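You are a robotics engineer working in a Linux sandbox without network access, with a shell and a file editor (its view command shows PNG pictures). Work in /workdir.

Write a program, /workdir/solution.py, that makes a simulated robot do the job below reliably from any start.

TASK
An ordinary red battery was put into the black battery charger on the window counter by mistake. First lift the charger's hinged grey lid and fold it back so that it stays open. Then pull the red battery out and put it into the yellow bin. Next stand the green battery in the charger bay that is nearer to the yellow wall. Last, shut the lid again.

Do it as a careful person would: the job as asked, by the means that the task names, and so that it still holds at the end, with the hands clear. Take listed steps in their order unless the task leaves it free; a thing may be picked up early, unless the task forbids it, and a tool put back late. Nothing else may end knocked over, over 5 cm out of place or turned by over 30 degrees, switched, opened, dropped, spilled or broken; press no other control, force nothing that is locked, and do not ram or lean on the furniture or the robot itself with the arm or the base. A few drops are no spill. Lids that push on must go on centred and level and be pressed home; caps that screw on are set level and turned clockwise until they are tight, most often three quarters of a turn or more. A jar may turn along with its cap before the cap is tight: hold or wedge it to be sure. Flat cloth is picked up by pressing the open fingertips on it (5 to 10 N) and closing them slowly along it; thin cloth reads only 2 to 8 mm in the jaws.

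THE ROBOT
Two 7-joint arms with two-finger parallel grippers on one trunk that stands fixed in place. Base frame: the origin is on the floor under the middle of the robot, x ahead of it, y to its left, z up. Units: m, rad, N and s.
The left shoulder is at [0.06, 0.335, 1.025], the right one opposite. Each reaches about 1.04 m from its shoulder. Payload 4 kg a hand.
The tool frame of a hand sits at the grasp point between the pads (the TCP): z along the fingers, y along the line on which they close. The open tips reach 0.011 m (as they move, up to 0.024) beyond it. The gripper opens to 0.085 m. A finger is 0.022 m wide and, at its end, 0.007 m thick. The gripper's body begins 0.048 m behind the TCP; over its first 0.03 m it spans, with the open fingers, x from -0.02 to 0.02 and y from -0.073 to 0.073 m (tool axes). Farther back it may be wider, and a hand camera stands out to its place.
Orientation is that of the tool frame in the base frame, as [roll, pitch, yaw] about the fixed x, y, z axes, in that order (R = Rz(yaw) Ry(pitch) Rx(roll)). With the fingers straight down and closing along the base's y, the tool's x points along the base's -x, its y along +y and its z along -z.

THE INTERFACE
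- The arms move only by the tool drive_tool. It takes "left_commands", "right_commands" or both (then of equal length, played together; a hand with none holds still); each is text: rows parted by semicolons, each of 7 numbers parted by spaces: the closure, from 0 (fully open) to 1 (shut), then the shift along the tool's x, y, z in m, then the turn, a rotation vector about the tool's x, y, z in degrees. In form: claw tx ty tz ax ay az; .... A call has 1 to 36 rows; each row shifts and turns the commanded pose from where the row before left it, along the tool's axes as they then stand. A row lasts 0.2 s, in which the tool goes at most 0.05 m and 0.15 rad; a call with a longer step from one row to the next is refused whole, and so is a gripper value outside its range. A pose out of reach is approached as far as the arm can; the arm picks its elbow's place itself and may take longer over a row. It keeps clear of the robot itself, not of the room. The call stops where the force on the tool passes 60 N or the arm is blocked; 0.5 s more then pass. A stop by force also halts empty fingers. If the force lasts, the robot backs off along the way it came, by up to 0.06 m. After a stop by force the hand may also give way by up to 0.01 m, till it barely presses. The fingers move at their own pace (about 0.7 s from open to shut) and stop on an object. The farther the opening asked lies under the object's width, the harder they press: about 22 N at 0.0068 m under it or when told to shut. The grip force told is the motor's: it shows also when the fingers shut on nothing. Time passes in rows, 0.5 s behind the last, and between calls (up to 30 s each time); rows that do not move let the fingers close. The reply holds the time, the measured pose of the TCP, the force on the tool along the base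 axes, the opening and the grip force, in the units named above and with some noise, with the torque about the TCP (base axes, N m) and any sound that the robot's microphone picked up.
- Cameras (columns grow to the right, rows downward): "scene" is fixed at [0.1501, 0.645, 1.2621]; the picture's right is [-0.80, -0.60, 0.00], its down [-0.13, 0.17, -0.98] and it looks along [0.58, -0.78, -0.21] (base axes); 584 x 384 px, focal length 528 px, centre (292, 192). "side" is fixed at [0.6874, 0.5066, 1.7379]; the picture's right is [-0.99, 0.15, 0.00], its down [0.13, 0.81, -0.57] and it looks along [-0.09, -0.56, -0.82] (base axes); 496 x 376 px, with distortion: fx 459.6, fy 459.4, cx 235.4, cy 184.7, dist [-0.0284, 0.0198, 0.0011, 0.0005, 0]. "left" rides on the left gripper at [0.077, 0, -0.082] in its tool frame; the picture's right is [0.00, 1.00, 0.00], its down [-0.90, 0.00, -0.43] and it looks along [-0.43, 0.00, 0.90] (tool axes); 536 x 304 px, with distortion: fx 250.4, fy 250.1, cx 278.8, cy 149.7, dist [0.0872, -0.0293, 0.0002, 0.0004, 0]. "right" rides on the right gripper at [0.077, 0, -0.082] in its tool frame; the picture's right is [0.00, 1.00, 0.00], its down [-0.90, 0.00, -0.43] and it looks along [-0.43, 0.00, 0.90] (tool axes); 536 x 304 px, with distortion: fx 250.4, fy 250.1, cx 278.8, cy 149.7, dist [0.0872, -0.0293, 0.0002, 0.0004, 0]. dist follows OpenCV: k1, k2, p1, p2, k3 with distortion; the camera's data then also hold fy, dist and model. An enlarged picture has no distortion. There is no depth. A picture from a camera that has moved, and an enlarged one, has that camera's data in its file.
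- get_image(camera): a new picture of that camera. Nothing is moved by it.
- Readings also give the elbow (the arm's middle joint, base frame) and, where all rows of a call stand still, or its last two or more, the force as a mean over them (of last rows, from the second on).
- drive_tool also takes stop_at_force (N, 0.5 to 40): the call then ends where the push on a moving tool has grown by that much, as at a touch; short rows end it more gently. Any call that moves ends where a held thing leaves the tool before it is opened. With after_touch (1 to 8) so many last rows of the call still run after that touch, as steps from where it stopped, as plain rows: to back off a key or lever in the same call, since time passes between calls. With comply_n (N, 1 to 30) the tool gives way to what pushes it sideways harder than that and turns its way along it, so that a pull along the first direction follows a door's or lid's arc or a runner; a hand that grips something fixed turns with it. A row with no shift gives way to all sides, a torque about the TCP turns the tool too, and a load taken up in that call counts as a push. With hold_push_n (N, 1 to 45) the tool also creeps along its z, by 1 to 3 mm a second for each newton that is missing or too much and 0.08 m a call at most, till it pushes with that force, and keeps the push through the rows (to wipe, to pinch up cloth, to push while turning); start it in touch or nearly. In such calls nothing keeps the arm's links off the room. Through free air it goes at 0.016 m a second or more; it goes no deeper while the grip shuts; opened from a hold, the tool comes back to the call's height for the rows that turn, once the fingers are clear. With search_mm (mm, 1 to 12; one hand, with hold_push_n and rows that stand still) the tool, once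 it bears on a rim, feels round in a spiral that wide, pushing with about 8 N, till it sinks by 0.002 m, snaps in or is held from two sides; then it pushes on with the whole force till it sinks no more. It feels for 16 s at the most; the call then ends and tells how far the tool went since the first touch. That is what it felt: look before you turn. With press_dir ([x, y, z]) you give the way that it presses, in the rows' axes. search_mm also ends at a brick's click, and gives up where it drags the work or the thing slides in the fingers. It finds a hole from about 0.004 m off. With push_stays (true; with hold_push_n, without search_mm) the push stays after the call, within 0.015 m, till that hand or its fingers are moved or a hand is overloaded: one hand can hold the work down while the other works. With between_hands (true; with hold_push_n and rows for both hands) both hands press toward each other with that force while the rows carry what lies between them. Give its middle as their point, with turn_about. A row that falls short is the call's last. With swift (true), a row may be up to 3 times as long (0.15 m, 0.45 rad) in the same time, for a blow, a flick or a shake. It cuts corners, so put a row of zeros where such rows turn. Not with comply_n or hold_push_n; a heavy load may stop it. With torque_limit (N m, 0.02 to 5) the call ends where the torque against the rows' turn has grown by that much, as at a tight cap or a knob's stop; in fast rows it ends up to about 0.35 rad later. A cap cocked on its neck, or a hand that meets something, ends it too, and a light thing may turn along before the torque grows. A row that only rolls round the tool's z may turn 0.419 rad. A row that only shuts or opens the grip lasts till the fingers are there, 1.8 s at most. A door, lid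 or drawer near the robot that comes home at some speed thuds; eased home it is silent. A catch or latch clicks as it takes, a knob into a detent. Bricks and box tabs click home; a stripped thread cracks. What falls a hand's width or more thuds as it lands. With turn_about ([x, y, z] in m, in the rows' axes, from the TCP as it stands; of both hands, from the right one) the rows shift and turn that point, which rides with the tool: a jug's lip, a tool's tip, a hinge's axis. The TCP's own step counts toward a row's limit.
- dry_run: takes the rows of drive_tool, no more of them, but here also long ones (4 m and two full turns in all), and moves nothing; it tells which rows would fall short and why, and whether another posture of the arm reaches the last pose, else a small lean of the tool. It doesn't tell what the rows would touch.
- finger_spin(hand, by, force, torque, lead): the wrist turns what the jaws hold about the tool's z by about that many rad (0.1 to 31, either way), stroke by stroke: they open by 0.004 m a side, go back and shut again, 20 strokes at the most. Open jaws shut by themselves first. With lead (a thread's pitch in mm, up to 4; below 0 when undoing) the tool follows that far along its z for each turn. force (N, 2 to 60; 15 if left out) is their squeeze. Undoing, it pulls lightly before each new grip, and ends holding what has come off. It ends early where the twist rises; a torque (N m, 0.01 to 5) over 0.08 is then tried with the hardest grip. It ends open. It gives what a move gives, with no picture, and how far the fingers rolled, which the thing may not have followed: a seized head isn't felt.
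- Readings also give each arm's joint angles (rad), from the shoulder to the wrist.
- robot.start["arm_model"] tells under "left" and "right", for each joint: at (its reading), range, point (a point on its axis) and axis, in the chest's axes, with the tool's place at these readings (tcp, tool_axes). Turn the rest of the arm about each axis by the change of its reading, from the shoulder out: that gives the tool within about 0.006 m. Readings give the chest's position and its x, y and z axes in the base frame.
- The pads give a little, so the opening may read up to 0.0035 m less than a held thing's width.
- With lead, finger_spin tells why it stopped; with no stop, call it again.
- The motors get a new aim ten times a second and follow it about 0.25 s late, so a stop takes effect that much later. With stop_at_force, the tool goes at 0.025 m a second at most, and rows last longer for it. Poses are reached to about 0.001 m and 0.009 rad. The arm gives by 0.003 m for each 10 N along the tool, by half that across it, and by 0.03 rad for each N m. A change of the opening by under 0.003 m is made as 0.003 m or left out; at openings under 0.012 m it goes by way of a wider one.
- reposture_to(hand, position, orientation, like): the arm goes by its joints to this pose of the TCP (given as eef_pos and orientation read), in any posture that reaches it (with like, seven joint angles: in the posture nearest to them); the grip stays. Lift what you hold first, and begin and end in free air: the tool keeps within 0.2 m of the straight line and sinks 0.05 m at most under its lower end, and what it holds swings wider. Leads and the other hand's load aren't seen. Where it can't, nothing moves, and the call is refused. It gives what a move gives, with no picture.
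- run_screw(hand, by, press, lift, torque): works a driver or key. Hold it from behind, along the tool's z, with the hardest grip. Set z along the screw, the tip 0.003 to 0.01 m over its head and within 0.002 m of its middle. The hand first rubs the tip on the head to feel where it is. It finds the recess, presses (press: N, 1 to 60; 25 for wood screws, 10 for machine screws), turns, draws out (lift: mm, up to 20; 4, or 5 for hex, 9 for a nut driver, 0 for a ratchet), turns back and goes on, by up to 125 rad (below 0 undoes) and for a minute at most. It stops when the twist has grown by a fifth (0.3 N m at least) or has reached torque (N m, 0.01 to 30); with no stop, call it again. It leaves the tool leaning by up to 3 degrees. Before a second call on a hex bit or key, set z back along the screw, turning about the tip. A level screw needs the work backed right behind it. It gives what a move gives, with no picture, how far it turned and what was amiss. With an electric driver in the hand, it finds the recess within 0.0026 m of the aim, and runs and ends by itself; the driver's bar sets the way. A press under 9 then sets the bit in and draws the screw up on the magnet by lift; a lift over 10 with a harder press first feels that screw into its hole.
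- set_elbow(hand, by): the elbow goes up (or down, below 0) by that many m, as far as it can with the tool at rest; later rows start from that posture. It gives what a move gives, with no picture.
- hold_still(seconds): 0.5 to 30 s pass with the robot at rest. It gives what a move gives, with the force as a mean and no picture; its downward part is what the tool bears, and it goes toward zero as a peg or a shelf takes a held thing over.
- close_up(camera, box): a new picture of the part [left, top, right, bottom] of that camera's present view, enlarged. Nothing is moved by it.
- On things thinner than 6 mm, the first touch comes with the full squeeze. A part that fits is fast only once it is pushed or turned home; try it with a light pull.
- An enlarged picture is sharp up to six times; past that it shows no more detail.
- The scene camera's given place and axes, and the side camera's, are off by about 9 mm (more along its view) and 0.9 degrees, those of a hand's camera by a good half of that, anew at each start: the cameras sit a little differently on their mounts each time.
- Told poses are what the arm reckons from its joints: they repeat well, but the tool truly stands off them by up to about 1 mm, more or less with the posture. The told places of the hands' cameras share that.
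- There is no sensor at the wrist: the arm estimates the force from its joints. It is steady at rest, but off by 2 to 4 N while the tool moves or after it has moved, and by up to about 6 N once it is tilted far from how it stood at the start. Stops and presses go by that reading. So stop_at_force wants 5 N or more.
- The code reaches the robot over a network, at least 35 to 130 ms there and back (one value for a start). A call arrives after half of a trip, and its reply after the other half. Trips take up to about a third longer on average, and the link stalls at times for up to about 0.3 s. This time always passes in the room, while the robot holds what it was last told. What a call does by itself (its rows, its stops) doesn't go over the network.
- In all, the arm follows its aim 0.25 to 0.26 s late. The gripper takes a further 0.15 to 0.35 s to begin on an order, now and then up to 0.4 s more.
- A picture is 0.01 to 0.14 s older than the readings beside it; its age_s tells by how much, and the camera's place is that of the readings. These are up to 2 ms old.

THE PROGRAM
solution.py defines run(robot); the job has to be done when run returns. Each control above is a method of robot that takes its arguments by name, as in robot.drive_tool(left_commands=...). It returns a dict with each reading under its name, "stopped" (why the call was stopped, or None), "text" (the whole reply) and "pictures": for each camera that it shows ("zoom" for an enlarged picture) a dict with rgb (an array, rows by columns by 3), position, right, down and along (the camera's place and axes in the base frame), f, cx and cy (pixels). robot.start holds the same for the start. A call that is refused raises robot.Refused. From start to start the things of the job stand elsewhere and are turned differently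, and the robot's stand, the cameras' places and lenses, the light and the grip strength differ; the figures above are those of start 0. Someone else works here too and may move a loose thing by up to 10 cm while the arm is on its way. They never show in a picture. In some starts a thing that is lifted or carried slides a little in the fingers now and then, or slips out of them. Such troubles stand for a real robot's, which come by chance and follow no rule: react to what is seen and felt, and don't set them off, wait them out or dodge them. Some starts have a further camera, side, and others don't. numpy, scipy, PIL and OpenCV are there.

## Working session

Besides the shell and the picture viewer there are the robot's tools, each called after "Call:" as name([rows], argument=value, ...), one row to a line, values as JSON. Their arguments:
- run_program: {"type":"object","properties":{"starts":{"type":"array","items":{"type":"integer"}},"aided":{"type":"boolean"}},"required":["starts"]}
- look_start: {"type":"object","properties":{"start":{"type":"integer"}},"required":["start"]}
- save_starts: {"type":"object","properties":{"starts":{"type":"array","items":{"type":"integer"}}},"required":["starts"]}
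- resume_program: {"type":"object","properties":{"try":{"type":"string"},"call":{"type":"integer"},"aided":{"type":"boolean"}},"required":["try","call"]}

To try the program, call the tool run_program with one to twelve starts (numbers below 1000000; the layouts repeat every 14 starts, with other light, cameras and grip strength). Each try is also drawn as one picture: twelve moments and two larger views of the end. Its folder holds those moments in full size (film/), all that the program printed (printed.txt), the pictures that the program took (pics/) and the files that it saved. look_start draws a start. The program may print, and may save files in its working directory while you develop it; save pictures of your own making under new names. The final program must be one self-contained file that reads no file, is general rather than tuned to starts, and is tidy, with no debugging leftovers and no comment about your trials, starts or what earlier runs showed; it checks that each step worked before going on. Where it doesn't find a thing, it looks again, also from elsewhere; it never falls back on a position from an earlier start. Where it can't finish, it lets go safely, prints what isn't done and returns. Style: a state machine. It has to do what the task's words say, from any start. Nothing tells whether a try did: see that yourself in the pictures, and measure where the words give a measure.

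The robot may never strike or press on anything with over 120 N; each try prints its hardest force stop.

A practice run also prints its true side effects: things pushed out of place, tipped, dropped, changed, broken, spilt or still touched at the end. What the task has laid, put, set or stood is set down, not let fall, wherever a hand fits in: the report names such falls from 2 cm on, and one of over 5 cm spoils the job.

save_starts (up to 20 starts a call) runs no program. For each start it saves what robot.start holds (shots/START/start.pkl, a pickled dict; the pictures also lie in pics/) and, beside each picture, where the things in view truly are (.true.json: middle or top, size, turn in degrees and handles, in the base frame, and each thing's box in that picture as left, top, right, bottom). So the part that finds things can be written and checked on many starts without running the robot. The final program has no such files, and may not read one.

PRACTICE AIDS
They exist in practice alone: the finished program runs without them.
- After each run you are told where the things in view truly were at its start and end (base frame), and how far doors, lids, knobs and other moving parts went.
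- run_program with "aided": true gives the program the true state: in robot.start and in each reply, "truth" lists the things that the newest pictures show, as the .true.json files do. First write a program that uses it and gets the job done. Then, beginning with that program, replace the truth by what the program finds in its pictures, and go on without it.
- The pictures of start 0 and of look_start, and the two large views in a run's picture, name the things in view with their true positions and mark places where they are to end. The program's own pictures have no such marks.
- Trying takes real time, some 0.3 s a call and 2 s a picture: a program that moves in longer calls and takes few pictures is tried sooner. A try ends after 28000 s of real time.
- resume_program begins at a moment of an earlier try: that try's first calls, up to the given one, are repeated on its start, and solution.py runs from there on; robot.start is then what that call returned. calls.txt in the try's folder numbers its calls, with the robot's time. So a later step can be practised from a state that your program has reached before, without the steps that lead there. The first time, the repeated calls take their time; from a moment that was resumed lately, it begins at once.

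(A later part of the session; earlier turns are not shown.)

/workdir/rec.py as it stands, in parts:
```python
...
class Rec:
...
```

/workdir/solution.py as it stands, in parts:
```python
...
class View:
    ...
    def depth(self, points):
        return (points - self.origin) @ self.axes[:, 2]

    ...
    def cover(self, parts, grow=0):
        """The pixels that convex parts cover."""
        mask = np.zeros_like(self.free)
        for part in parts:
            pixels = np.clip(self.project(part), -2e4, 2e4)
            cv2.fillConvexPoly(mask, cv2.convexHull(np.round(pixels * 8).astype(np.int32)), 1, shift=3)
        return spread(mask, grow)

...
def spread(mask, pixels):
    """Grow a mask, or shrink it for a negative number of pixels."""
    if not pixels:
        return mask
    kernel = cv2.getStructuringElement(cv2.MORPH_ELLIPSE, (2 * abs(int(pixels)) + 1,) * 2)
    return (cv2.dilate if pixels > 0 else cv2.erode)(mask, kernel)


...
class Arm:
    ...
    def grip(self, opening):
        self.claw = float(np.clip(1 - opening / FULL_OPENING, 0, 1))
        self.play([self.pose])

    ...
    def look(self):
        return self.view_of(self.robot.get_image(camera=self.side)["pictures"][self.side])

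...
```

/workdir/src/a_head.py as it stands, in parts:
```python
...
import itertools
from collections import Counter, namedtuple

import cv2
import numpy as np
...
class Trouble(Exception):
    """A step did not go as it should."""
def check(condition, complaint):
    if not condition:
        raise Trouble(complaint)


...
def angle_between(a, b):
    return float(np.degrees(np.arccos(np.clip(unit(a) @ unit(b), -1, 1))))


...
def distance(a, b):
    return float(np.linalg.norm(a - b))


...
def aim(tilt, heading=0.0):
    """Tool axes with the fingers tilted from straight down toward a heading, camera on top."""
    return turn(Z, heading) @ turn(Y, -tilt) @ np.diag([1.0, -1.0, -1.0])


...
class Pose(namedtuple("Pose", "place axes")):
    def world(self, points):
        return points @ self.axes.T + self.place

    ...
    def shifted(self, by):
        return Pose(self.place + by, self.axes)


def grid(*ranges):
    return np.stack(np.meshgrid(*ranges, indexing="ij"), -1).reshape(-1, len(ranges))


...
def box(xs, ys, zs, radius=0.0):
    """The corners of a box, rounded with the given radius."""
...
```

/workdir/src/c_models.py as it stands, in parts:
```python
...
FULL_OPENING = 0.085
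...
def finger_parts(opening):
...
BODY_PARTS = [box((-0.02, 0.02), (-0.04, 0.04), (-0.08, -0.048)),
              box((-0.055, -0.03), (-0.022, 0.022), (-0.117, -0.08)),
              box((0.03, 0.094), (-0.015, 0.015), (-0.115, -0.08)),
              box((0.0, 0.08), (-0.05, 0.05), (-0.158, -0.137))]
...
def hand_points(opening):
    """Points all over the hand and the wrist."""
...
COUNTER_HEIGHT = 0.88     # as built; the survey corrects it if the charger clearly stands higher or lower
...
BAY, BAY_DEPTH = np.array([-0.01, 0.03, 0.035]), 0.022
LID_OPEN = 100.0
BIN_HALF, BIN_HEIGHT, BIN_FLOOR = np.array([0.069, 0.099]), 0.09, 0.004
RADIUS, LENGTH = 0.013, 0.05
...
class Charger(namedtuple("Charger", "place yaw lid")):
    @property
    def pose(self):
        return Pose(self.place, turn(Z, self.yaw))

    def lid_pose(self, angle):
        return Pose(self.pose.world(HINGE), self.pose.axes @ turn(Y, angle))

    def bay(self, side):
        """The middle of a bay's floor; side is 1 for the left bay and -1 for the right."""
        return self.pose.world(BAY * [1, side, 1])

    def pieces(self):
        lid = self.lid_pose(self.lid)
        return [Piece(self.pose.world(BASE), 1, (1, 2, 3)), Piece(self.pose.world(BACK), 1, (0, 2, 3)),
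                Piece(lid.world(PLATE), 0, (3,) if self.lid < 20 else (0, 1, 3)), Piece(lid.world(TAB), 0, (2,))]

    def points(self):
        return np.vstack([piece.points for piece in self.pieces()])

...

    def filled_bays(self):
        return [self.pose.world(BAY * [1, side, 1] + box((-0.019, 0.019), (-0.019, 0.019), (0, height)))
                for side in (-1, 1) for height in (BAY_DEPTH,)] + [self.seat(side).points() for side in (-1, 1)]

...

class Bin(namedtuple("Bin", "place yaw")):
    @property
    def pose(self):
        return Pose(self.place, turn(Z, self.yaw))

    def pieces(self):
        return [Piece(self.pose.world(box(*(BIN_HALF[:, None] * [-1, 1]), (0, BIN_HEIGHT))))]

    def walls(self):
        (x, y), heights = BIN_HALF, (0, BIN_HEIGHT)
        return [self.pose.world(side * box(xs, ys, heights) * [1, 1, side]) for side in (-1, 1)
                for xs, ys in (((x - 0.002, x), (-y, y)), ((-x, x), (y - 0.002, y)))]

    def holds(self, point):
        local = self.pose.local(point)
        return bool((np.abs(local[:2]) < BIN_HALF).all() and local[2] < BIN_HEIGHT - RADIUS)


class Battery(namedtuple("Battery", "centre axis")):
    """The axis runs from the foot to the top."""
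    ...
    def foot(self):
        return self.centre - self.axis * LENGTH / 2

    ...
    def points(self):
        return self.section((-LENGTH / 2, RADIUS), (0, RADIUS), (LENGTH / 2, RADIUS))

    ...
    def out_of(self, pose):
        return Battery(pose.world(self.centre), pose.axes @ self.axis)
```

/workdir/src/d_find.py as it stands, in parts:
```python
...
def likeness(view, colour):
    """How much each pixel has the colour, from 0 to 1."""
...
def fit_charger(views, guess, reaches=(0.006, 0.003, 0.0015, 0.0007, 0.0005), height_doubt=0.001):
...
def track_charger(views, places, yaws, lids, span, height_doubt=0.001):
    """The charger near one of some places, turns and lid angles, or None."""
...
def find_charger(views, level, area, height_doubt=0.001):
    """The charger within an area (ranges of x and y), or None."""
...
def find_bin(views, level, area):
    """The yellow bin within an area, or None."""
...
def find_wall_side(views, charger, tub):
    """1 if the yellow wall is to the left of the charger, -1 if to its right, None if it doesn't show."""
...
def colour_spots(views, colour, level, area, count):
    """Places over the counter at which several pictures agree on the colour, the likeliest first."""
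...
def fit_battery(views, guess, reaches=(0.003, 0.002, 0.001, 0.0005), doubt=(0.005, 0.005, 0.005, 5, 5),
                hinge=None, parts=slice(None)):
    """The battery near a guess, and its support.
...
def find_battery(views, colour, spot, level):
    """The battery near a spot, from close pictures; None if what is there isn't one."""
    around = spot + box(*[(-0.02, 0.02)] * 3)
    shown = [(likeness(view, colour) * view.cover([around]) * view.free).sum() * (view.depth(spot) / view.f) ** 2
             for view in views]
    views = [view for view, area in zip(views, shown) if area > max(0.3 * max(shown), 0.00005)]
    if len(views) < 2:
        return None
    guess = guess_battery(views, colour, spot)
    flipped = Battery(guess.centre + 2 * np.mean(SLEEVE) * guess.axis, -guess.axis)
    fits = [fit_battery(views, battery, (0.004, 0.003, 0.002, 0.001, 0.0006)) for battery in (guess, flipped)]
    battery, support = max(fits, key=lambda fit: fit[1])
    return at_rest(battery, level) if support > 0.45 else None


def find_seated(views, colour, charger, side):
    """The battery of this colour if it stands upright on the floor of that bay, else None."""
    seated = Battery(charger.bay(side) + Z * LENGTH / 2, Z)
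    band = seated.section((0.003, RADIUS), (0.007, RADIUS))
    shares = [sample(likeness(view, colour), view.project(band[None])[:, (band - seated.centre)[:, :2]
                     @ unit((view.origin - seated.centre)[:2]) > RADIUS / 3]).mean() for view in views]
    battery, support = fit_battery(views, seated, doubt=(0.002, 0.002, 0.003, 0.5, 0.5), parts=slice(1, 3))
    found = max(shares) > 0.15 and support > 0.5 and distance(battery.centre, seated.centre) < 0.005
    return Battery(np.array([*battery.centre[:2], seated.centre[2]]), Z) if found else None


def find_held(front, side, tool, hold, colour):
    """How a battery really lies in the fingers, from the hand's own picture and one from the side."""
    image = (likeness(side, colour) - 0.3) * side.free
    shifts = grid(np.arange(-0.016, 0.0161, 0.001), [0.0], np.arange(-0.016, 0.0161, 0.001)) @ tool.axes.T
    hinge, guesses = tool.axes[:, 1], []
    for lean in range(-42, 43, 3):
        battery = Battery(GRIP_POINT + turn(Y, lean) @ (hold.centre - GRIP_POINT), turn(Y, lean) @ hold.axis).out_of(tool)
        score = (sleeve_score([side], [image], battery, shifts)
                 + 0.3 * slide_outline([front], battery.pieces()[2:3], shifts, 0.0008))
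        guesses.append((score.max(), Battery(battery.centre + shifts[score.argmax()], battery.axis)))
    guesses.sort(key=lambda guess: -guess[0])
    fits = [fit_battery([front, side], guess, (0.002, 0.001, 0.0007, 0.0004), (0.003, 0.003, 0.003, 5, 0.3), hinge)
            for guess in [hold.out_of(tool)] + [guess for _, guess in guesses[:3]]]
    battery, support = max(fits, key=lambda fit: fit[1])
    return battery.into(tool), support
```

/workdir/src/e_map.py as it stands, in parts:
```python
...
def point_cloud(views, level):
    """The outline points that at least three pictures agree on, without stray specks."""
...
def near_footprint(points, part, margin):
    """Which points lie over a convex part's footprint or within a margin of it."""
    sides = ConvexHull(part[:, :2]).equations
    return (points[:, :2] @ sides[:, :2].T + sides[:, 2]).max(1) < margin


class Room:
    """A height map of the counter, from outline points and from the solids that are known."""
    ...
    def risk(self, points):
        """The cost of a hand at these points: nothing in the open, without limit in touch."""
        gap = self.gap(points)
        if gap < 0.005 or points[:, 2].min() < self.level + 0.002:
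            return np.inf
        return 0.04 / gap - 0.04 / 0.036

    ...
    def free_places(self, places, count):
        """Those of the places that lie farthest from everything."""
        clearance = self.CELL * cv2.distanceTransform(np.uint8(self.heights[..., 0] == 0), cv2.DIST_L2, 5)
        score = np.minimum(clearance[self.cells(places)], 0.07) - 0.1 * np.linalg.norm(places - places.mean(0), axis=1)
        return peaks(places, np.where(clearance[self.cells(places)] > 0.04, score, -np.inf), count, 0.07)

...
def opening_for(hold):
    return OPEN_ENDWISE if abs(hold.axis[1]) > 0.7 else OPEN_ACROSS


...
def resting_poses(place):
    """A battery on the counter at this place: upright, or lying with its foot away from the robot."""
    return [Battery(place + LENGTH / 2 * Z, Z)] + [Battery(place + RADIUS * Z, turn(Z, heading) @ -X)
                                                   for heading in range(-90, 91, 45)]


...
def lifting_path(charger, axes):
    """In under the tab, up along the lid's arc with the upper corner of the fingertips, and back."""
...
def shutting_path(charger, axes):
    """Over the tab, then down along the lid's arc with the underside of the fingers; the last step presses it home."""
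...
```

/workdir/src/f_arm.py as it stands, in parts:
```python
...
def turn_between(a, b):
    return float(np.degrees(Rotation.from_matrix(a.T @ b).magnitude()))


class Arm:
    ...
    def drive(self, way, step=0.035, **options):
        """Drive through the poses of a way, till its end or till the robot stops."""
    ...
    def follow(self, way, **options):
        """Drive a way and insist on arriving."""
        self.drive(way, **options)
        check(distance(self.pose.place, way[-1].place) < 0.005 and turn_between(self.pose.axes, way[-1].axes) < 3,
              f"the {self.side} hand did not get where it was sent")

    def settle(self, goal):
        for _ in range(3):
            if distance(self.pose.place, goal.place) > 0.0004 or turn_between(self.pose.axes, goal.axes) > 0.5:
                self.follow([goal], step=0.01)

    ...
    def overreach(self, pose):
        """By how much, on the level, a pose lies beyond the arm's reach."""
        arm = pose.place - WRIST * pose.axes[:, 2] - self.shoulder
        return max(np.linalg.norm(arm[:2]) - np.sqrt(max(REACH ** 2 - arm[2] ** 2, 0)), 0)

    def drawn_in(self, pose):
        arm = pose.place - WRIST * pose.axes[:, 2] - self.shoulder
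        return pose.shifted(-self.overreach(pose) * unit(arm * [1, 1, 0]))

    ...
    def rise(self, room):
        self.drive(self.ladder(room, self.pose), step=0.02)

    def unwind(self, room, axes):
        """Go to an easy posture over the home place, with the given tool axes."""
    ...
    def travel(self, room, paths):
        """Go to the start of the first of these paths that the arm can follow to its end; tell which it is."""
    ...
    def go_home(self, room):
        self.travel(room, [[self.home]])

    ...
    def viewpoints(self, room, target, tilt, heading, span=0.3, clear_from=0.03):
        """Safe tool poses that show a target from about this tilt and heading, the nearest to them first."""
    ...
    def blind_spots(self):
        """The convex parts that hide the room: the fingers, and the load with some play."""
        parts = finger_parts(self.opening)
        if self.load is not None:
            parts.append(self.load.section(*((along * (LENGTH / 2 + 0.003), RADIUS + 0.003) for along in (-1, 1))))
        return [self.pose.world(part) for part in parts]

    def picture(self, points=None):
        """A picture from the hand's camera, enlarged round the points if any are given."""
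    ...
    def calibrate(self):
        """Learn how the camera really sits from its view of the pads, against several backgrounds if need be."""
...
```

```bash
cd /workdir && python3 - <<'EOF'
p='/workdir/src/c_models.py';s=open(p).read()
a=s.index("    def filled_bays(self):");b=s.index("class Bin(")
s=s[:a]+'''    def solids(self, bay_height):
        """Its parts, with a block of the given height for each bay."""
        block = box((-0.019, 0.019), (-0.019, 0.019), (0, bay_height))
        return [piece.points for piece in self.pieces()] + [self.pose.world(BAY * [1, side, 1] + block) for side in (-1, 1)]


'''+s[b:]
open(p,'w').write(s)
p='/workdir/src/d_find.py';s=open(p).read()
s=s.replace("    seated = Battery(charger.bay(side) + Z * LENGTH / 2, Z)\n","    seated = charger.seat(side)\n")
s=s.replace('''def find_held(''','''def refind_battery(view, colour, battery):
    """The battery if one close picture shows it where it was, give or take a little; else None."""
    parts = slice(1, 3) if battery.axis[2] > 0.95 else slice(None)
    found, support = fit_battery([view], battery, doubt=(0.003, 0.003, 0.0005, 0.5, 0.5), parts=parts)
    coloured = (likeness(view, colour) * view.cover([found.points()]) * view.free).sum()
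    area = coloured * (view.depth(found.centre) / view.f) ** 2
    return found if support > 0.5 and area > 1e-5 and distance(found.centre, battery.centre) < 0.005 else None


def shows_inside(view, colour, tub):
    """Whether a patch of the colour, as large as a good part of a battery, shows through the bin's mouth."""
    mouth = tub.pose.world(box(*((BIN_HALF - 0.004)[:, None] * [-1, 1]), (BIN_HEIGHT, BIN_HEIGHT)))
    patch = spread(np.uint8(likeness(view, colour) > 0.5) * view.cover([mouth]) * view.free, -1)
    return patch.sum() * (view.depth(tub.place) / view.f) ** 2 > 4e-5


def find_held(''')
open(p,'w').write(s)
EOF
cat > src/g_job.py <<'EOF'


# ---------------------------------------------------------------- the job

WORK_AREA = ((0.45, 1.05), (-0.45, 0.6))
LEFT_HOME = Pose(np.array([0.46, 0.32, 1.22]), aim(50))
RIGHT_HOME = Pose(np.array([0.36, -0.4, 1.22]), aim(20, 100))
RELEASE_OPENING = 0.045
NUDGES = 0.0013 * np.array([(0, 0, 0), (0, 0, 0), (1, 0, 0), (-1, 0, 0), (0, 1, 0), (0, -1, 0)])
MOST_VISITS = 8

State = Enum("State", "GET_READY SURVEY OPEN_LID TAKE_RED BIN_RED TAKE_GREEN SET_ASIDE STAND_GREEN SHUT_LID "
                      "RECOVER GIVE_UP END")


class Job:
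    """Each state is a method that does one step, checks it and names the next state; trouble leads to RECOVER."""

    def __init__(self, robot):
        self.robot = robot
        self.left, self.right = Arm(robot, "left", LEFT_HOME), Arm(robot, "right", RIGHT_HOME)
        self.visits = Counter()
        self.level, self.clutter = COUNTER_HEIGHT, np.zeros((0, 3))
        self.charger = self.bin = self.wall_side = self.decoys = None
        self.spots = {}
        self.held = None    # the colour of the battery in the left hand
        self.ready = self.red_in_bin = self.green_in_bay = False

    def run(self):
        state = State.GET_READY
        while state is not State.END:
            self.visits[state] += 1
            if self.visits[state] > MOST_VISITS:
                state = State.GIVE_UP
            try:
                state = getattr(self, state.name.lower())()
            except (Trouble, self.robot.Refused) as trouble:
                print(f"{state.name}: {trouble}")
                state = State.END if state is State.GIVE_UP else State.RECOVER

    def due(self):
        """The first step that is still to be done."""
        if self.held:
            return State.BIN_RED if self.held == "red" else State.STAND_GREEN
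        if self.green_in_bay:
            return State.SHUT_LID
        if not self.charger.is_open:
            return State.OPEN_LID
        return State.TAKE_GREEN if self.red_in_bin else State.TAKE_RED

    # The states

    def get_ready(self):
        self.right.go_home(self.room())
        self.right.calibrate()
        self.left.unwind(self.room(), LEFT_HOME.axes)
        self.left.calibrate()
        self.ready = True
        return State.SURVEY

    def survey(self):
        """Look over the counter from two rows of places, other ones each time."""
        offset = np.array([-0.02, 0.035, 0.02]) * (0, 1, -1)[(self.visits[State.SURVEY] - 1) % 3]
        ys = np.linspace(0.38, -0.12, 6)
        poses = [self.left.drawn_in(Pose(np.array([x, y, 1.22]) + offset, aim(tilt, 45 * (y - 0.335))))
                 for x, tilt, row in ((0.47, 50, ys), (0.58, 42, ys[::-1])) for y in row]
        if not self.held:
            self.left.grip(FULL_OPENING)
        views = []
        for pose in poses:
            self.left.travel(self.room(), [[pose]])
            views.append(self.left.look())

        charger = find_charger(views, self.level, WORK_AREA, 0.01)
        check(charger, "the charger is not to be seen")
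        if abs(charger.place[2] - self.level) > 0.006:
            self.level = charger.place[2]
        self.charger = charger._replace(place=np.array([*charger.place[:2], self.level]))
        tub = find_bin(views, self.level, WORK_AREA)
        check(tub, "the yellow bin is not to be seen")
        self.bin = tub
        self.wall_side = self.wall_side or find_wall_side(views, self.charger, self.bin)
        check(self.wall_side, "the yellow wall is not to be seen")

        self.clutter = point_cloud(views, self.level)
        self.forget(self.charger.points(), np.where(self.clutter[:, 2] > self.level + 0.06, 0.03, 0.012))
        self.forget(self.bin.pieces()[0].points, 0.012)
        reds = colour_spots(views, "red", self.level, WORK_AREA, 12)
        if self.decoys is None:
            self.decoys = [spot for spot in reds if distance(spot, self.charger.place) > 0.1]
        self.spots = {"red": [spot for spot in reds if all(distance(spot, decoy) > 0.03 for decoy in self.decoys)],
                      "green": colour_spots(views, "green", self.level, WORK_AREA, 3)}
        return self.due()

    def open_lid(self):
        self.left.grip(0)
        self.watch_charger()
        if not self.charger.is_open:
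            axes = self.approach_lid(lifting_path, 65, 0)
            self.recheck_charger(self.left.look())
            path = lifting_path(self.charger, axes)
            try:
                self.left.settle(path[0])
                self.left.follow(path[1:2], stop_at_force=10)
                self.left.drive(path[2:-1], stop_at_force=20)
            finally:
                self.left.drive([self.left.pose.shifted(-0.05 * axes[:, 2])])
            self.watch_charger()
            check(self.charger.is_open, "the lid does not stay open")
        return self.due()

    def take_red(self):
        battery = self.look_into_bays("red")
        if battery is None and self.look_into_bin():
            return self.due()
        battery = battery or self.search("red")
        room = self.room_round(battery)
        self.take("red", battery, self.left.grasps(room, battery, HIGH_HOLDS if self.charger.bay_of(battery)
                                                   else HIGH_HOLDS + OTHER_HOLDS))
        return State.BIN_RED

    def bin_red(self):
        rim, room = self.bin.place + BIN_HEIGHT * Z, self.room()
        self.left.travel(room, [[pose] for pose in self.left.viewpoints(room, rim, 40, -20, 0.28)])
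        self.watch_bin()
        poses, room = self.poses_in_bin(), self.room()
        above = (BIN_HEIGHT + 0.03) * Z
        goal = poses[self.left.travel(room, [[pose.shifted(above), pose] for pose in poses])]
        check(self.watch_bin() < 0.008, "the bin has been moved")
        self.left.follow([goal.shifted(0.012 * Z)], stop_at_force=TOUCH)
        self.put_down(goal)
        check(self.look_into_bin(), "the red battery does not show in the bin")
        return self.due()

    def take_green(self):
        battery = self.look_into_bays("green") or self.search("green")
        if self.charger.bay_of(battery) == self.wall_side:
            self.green_in_bay = True
            return self.due()
        room = self.room_round(battery)
        grasps = self.left.grasps(room, battery, HIGH_HOLDS)
        if grasps:
            self.take("green", battery, grasps)
            return State.STAND_GREEN
        rests = self.handy_rests()
        grasps = (grasp for grasp in self.left.grasps(room, battery, OTHER_HOLDS)
                  if any(self.left.grasps(room, rest, [(0, grasp.hold)]) for _, rest in rests))
        self.take("green", battery, list(itertools.islice(grasps, 4)))
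        return State.SET_ASIDE

    def set_aside(self):
        """Put the battery down where it can be taken again in a better hold."""
        room = self.room()
        choices = sorted(((cost + grasp.cost, rest, grasp.pose) for cost, rest in self.handy_rests()
                          for grasp in self.left.grasps(room, rest, [(0, self.left.load)])[:1]), key=lambda item: item[0])
        _, rest, goal = choices[self.left.travel(room, [[pose.shifted(HOVER), pose] for *_, pose in choices])]
        self.spots[self.held] = [rest.centre]
        self.left.follow([goal.shifted(0.012 * Z)], stop_at_force=TOUCH)
        self.put_down(goal)
        return self.due()

    def stand_green(self):
        self.watch_charger()
        seat = self.charger.seat(self.wall_side)
        grasps = self.left.grasps(self.room(0), seat, [(0, self.left.load)], -10)
        if not grasps or not self.charger.is_open:
            return State.SET_ASIDE
        room, above = self.room(), (BAY_DEPTH + 0.01) * Z
        self.right.travel(room, [[Pose(seat.foot + [-0.1, -0.24, height], aim(70, 65))] for height in (0.17, 0.2)])
        self.left.travel(room, [[grasp.pose.shifted(above), grasp.pose] for grasp in grasps])
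        for nudge in NUDGES:
            goal = self.line_up(above, nudge)
            if goal is None:
                self.right.go_home(room)
                return State.SET_ASIDE
            self.left.drive([goal.shifted(-0.002 * Z)], step=0.0012, stop_at_force=TOUCH)
            if self.left.pose.place[2] < goal.place[2] + 0.005:
                break
            self.left.follow([goal.shifted(above)], step=0.008)
        else:
            raise Trouble("the green battery does not go into the bay")
        self.let_go()
        self.right.go_home(room)
        self.green_in_bay = self.charger.bay_of(self.look_into_bays("green")) == self.wall_side
        check(self.green_in_bay, "the green battery does not show in its bay")
        return self.due()

    def shut_lid(self):
        self.left.grip(0)
        self.watch_charger()
        if self.charger.is_shut:
            self.left.go_home(self.room())
            print("Done: the red battery is in the bin, the green one in the charger, and the lid is shut.")
            return State.END
        path = shutting_path(self.charger, self.approach_lid(shutting_path, 62, -12))
        self.left.follow(path[1:-1], stop_at_force=20)
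        self.left.drive(path[-1:], step=0.001, stop_at_force=TOUCH)
        self.left.follow([self.left.pose.shifted(0.02 * Z)])
        self.charger = self.charger._replace(lid=0.0)
        return State.SHUT_LID

    def recover(self):
        """Get both hands into the open; a survey then tells how things stand."""
        if self.left.has_lost_load:
            self.left.load = self.held = None
        self.left.rise(self.room())
        self.right.go_home(self.room())
        self.left.unwind(self.room(), LEFT_HOME.axes)
        return State.SURVEY if self.ready else State.GET_READY

    def give_up(self):
        steps = {"put the red battery into the bin": self.red_in_bin, "stand the green battery in its bay": self.green_in_bay,
                 "shut the lid": False}
        print("Not done: " + "; ".join(step for step, done in steps.items() if not done) + ".")
        if self.held and not self.left.has_lost_load:
            self.set_aside()
        self.left.load = self.held = None
        self.right.go_home(self.room())
        self.left.go_home(self.room())
        return State.END

    # What stands where

    def room(self, bay_height=LENGTH, extra=()):
        """The map with all that is known; bay_height is how high the bays are taken to be filled, None for no charger."""
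        solids = list(extra) + (self.bin.walls() if self.bin else [])
        if self.charger and bay_height is not None:
            solids += self.charger.solids(bay_height)
        return Room(self.level, self.clutter, solids)

    def forget(self, solid, margin):
        """Drop the outline points of a thing whose shape and place are known."""
        own = near_footprint(self.clutter, solid, margin) & (self.clutter[:, 2] < solid[:, 2].max() + 0.03)
        self.clutter = self.clutter[~own]

    def room_round(self, battery):
        """The map without a battery that is to be taken."""
        self.forget(battery.points(), 0.009)
        return self.room(0 if self.charger.bay_of(battery) else BAY_DEPTH)

    def watch_charger(self, tilt=55):
        """Go and see exactly where the charger and its lid stand; return the picture."""
        room, middle = self.room(), self.charger.place + 0.075 * Z
        self.left.travel(room, [[pose] for pose in self.left.viewpoints(room, middle, tilt, 0, clear_from=0.15)])
        view = self.left.look(np.vstack([self.charger._replace(lid=lid).points() for lid in (0, LID_OPEN)]))
        place = np.array([*self.charger.place[:2], self.level])
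        found = track_charger([view], [place], [self.charger.yaw], np.linspace(0, LID_OPEN, 9), (0.012, 0.012))
        check(found, "the charger is not where it was")
        self.charger = found
        return view

    def recheck_charger(self, view):
        found, support = fit_charger([view], self.charger._replace(place=np.array([*self.charger.place[:2], self.level])))
        check(support > 0.55 and distance(found.place, self.charger.place) < 0.008, "the charger is not where it was")
        self.charger = found

    def watch_bin(self):
        """See where the bin stands; tell how far that is from where it was thought to be."""
        area = [(middle - 0.13, middle + 0.13) for middle in self.bin.place[:2]]
        before, found = self.bin, find_bin([self.left.look()], self.level, area)
        check(found, "the bin is not where it was")
        self.bin = found
        return distance(before.place, found.place) + 0.1 * abs(np.sin(np.radians(before.yaw - found.yaw)))

    def look_into_bays(self, colour):
        """The battery of this colour if it stands in one of the bays, else None."""
        self.watch_charger()
        check(self.charger.is_open, "the lid is not open")
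        view = self.left.look(np.vstack([self.charger.seat(side).points() for side in (-1, 1)]))
        found = (find_seated([view], colour, self.charger, side) for side in (self.wall_side, -self.wall_side))
        return next(filter(None, found), None)

    def look_into_bin(self):
        """Whether the red battery lies in the bin, seen from up to three sides."""
        room = self.room()
        self.left.grip(FULL_OPENING)
        for heading in (-30, -70, 10):
            poses = self.left.viewpoints(room, self.bin.place + 0.02 * Z, 20, heading, 0.33)
            self.left.travel(room, [[pose] for pose in poses])
            self.red_in_bin = shows_inside(self.left.look(self.bin.pieces()[0].points), "red", self.bin)
            if self.red_in_bin:
                break
        return self.red_in_bin

    def search(self, colour):
        """Look closely from three sides at the places where the survey saw the colour, till one holds the battery."""
        room = self.room()
        for spot in self.spots[colour][:4]:
            views = []
            for heading in (40, 0, -40):
                poses = [pose for pose in self.left.viewpoints(room, spot, 50, heading) if
                         all(distance(pose.world(self.left.camera.place), view.origin) > 0.07 for view in views)]
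                if poses:
                    self.left.travel(room, [[pose] for pose in poses])
                    views.append(self.left.look(spot + box(*[(-0.035, 0.035)] * 3)))
            battery = find_battery(views, colour, spot, self.level)
            if battery:
                return battery
        raise Trouble(f"the {colour} battery is not to be seen")

    # Handling

    def approach_lid(self, make_path, tilt, heading):
        """Go to the start of the best path for working the lid; return the tool's axes for it."""
        room, body, choices = self.room(None), self.left.body, []
        for lean, swing in itertools.product((0, 4, -4), (0, -12, 12, -24, 24)):
            path = make_path(self.charger, aim(tilt + lean, self.charger.yaw + heading + swing))
            cost = max(room.risk(pose.world(body)) for pose in path) + abs(lean) / 10 + abs(swing) / 30
            if np.isfinite(cost) and not any(map(self.left.overreach, path)):
                choices.append((cost, path))
        paths = [path for _, path in sorted(choices, key=lambda choice: choice[0])]
        return paths[self.left.travel(self.room(), paths)][0].axes

    def take(self, colour, battery, grasps):
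        """Take a battery with the best of the grasps, making sure on the way that it stays where it is."""
        check(grasps, f"the hand cannot get at the {colour} battery")
        opening = opening_for(grasps[0].hold)
        grasps = [grasp for grasp in grasps if opening_for(grasp.hold) == opening]
        self.left.grip(opening)
        paths = [[grasp.pose.shifted(HOVER), grasp.pose] for grasp in grasps]
        _, hold, goal = grasps[self.left.travel(self.room(extra=[battery.points()]), paths)]
        for height in (HOVER, 0 * Z):
            seen = refind_battery(self.left.look(battery.centre + box(*[(-0.03, 0.03)] * 3)), colour, battery)
            check(seen, f"the {colour} battery is not where it was")
            if height.any():
                goal, battery = goal.shifted((seen.centre - battery.centre) * [1, 1, 0]), seen
                self.left.settle(goal.shifted(HOVER))
                self.left.follow([goal], step=0.004, stop_at_force=TOUCH)
        self.left.grip(0)
        if abs(self.left.opening - (2 * RADIUS if opening == OPEN_ACROSS else LENGTH)) > 0.005:
            self.left.grip(opening)
            raise Trouble(f"the fingers did not close on the {colour} battery")
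        self.left.load, self.held = hold, colour
        self.left.follow([goal.shifted(HOVER)], step=0.008)

    def poses_in_bin(self):
        """The safe tool poses at which the held battery touches the bin's floor, the best first."""
        room, load, choices = self.room(), self.left.load.points(), []
        hand = hand_points(max(RELEASE_OPENING, round(self.left.opening + 0.02, 2)))
        for tilt, heading in itertools.product(range(5, 46, 10), range(-90, 61, 15)):
            axes = aim(tilt, heading)
            lowest = (load @ axes[2]).min()
            if (hand @ axes[2]).min() < lowest + 0.003:
                continue
            for spot in grid((-0.02, 0, 0.02), np.linspace(-0.05, 0.05, 5), [BIN_FLOOR]):
                pose = Pose(self.bin.pose.world(spot) - axes @ self.left.load.centre * [1, 1, 0] - lowest * Z, axes)
                if not self.left.overreach(pose.shifted((BIN_HEIGHT + 0.03) * Z)):
                    choices.append((room.risk(pose.world(np.vstack([hand, load]))) + 3 * np.linalg.norm(spot)
                                    + turn_between(axes, aim(30, -30)) / 90, pose))
        return [pose for cost, pose in sorted(choices, key=lambda choice: choice[0]) if np.isfinite(cost)]

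    def handy_rests(self):
        """Poses on free parts of the counter from which a battery can be taken for the bay, each with its cost."""
        room, (x, y, _) = self.room(), self.charger.place
        places = grid(np.arange(self.bin.place[0] + 0.03, x, 0.01), y + np.arange(-0.25, 0.25, 0.01), [self.level])
        places = np.array([place for place in places if not self.bin.holds(place)])
        return [(grasp.cost, rest) for place in room.free_places(places, 4) for rest in resting_poses(place)
                for grasp in self.left.grasps(room, rest, HIGH_HOLDS)[:1]]

    def put_down(self, goal):
        """Lower the held battery till it touches, which is to be near the goal, and let go of it."""
        self.left.drive([goal.shifted(-0.008 * Z)], step=0.0015, stop_at_force=TOUCH)
        check(self.left.pose.place[2] < goal.place[2] + 0.011, "the battery met something too early")
        self.let_go()

    def let_go(self):
        self.left.load = self.held = None
        self.left.grip(max(RELEASE_OPENING, self.left.opening + 0.02))
        self.left.follow([self.left.pose.shifted(HOVER)], step=0.01)

    def measure_hold(self):
        """See with both cameras how the battery lies in the fingers and where the charger stands."""
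        tool, left, right = self.left.pose, self.left, self.right
        fingers = [tool.world(part) for part in finger_parts(left.opening)]
        self.recheck_charger(left.look())
        wide = right.look(self.charger.points(), right.blind_spots() + left.blind_spots()
                          + [tool.world(part) for part in BODY_PARTS])
        from_right, support = fit_charger([wide], self.charger, height_doubt=0.003)
        check(support > 0.45, "the right camera does not show the charger clearly")
        around = left.load.out_of(tool).centre + box(*[(-0.032, 0.032)] * 3)
        front, side = left.look(around, fingers), right.look(around, fingers)
        side.origin = side.origin + self.charger.place - from_right.place
        hold, support = find_held(front, side, tool, left.load, self.held)
        check(support > 0.45, "the battery does not show clearly in the fingers")
        left.load = hold

    def line_up(self, above, nudge):
        """Bring the battery upright over its bay; return the tool's pose for seating it, None if the hold won't do."""
        for _ in range(4):
            self.measure_hold()
            tool, seat = self.left.pose, self.charger.seat(self.wall_side)
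            axis = tool.axes @ self.left.load.axis
            axes = Rotation.align_vectors([Z], [axis])[0].as_matrix() @ tool.axes
            goal = Pose(seat.centre + nudge - axes @ self.left.load.centre, axes)
            tips = goal.world(np.vstack(finger_parts(self.left.opening)))[:, 2].min()
            short = max(seat.foot[2] + BAY_DEPTH + 0.002 - tips, 0)
            if short > 0.008 or not 20 < angle_between(axes[:, 2], -Z) < 75 or self.left.overreach(goal.shifted(above)):
                return None
            self.left.settle(goal.shifted(above))
            if distance(tool.place, goal.place + above) < 0.003 and angle_between(axis, Z) < 3:
                break
        return goal.shifted(short * Z)


def run(robot):
    Job(robot).run()
EOF
python3 - <<'EOF'
p='/workdir/src/a_head.py';s=open(p).read()
s=s.replace("from collections import Counter, namedtuple\n","from collections import Counter, namedtuple\nfrom enum import Enum\n")
open(p,'w').write(s)
p='/workdir/src/c_models.py';s=open(p).read()
s=s.replace('''    def lid_pose(self, angle):''','''    @property
    def is_open(self):
        return self.lid > LID_OPEN - 12

    @property
    def is_shut(self):
        return self.lid < 4

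    def lid_pose(self, angle):''')
s=s.replace('''    def solids(self, bay_height):''','''    def bay_of(self, battery):
        """The side of the bay that a battery stands in, else None."""
        return next((side for side in (-1, 1) if battery and battery.axis[2] > 0.9
                     and distance(battery.centre, self.seat(side).centre) < 0.008), None)

    def solids(self, bay_height):''')
open(p,'w').write(s)
p='/workdir/src/d_find.py';s=open(p).read()
s=s.replace("    views = [view for view, area in zip(views, shown) if area > max(0.3 * max(shown), 0.00005)]","    views = [view for view, area in zip(views, shown) if area > max(0.3 * max(shown), 5e-5)]")
open(p,'w').write(s)
EOF
cat > build.sh <<'EOF'
#!/bin/bash
# build.sh            -> clean solution.py ; build.sh dev [extra.py] -> with recorder
cd /workdir
if [ "$1" = dev ]; then cat src/*.py rec.py devrun.py $2 > solution.py; else cat src/*.py > solution.py; fi
python3 -m pyflakes solution.py 2>/dev/null; python3 -c "import solution"
EOF
chmod +x build.sh
cat > devrun.py <<'EOF'

# ---- dev harness: tags, truth comparisons
def _wrap(cls,name,after):
    f=getattr(cls,name)
    def g(self,*a,**k):
        try: r=f(self,*a,**k)
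        except Trouble as e: log('!!',name,e);raise
        try: after(self,r,*a)
        except Exception as e: log('devlog',name,repr(e))
        return r
    setattr(cls,name,g)
_N={'red':'battery','green':'rechargeable battery'}
def _T(j,n): return np.array(j.robot.T[n]['centre'])
def _mm(v): return np.round(np.array(v)*1000,1)
def _ch(j,r,*a):
    if j.robot.T: log('   charger',_mm(j.charger.place-_T(j,'battery charger')+[0,0,.044]),round(j.charger.yaw,1),'lid',round(j.charger.lid,1),j.robot.T['battery charger lid']['now'])
    else: log('   charger',j.charger.place,round(j.charger.yaw,1),'lid',round(j.charger.lid,1))
def _bat(j,r,c): log('   battery',c,r and (r.centre,r.axis.round(2)),(_mm(r.centre-_T(j,_N[c])),j.robot.T[_N[c]]['tilt']) if r and j.robot.T else '')
def _hold(j,r):
    b=j.left.load.out_of(j.left.pose);log('   held: foot-bay',_mm(b.foot-j.charger.bay(j.wall_side)),np.degrees(b.axis[:2]).round(1),'hold',_mm(j.left.load.centre),(_mm(b.centre-_T(j,_N[j.held])),j.robot.T[_N[j.held]]['tilt']) if j.robot.T else '')
_wrap(Job,'watch_charger',_ch);_wrap(Job,'recheck_charger',_ch);_wrap(Job,'look_into_bays',_bat);_wrap(Job,'search',_bat);_wrap(Job,'measure_hold',_hold)
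_wrap(Job,'watch_bin',lambda j,r:log('   bin',j.bin.place,round(j.bin.yaw,1),'moved',_mm(r),_mm(j.bin.place-_T(j,'parts bin'))[:2] if j.robot.T else ''))
_wrap(Job,'survey',lambda j,r:(log('   spots',{k:np.round(v,3).tolist() for k,v in j.spots.items()},'decoys',len(j.decoys),'wall',j.wall_side,'level',j.level),_pk.dump((tuple(j.charger),tuple(j.bin),j.clutter.astype('f4')),open(f'map{j.visits[State.SURVEY]}.pkl','wb'))))
_wrap(Job,'take',lambda j,r,c,b,g:log('   grasp cost',[round(x.cost,2) for x in g[:3]],len(g)))
def _support(name):
    f=globals()[name]
    def g(*a,**k):
        r=f(*a,**k);_S.append(f'{name[4:7]}{r[1]:.2f}');return r
    globals()[name]=g
_S=[];_support('fit_charger');_support('fit_battery')
_log0=log
def log(*a):
    if _S: _log0('      sup',' '.join(_S));_S.clear()
    _log0(*a)
def _state(name):
    f=getattr(Job,name)
    def g(self):
        self.robot.tag=name.replace('_','');log('==',name)
        try: return f(self)
        except Trouble as e: log('!!',name,e);raise
    setattr(Job,name,g)
for _s in State:
    if _s is not State.END: _state(_s.name.lower())
def run(robot):
    Job(Rec(robot)).run()
EOF
./build.sh dev
```

```text
(no output)
```

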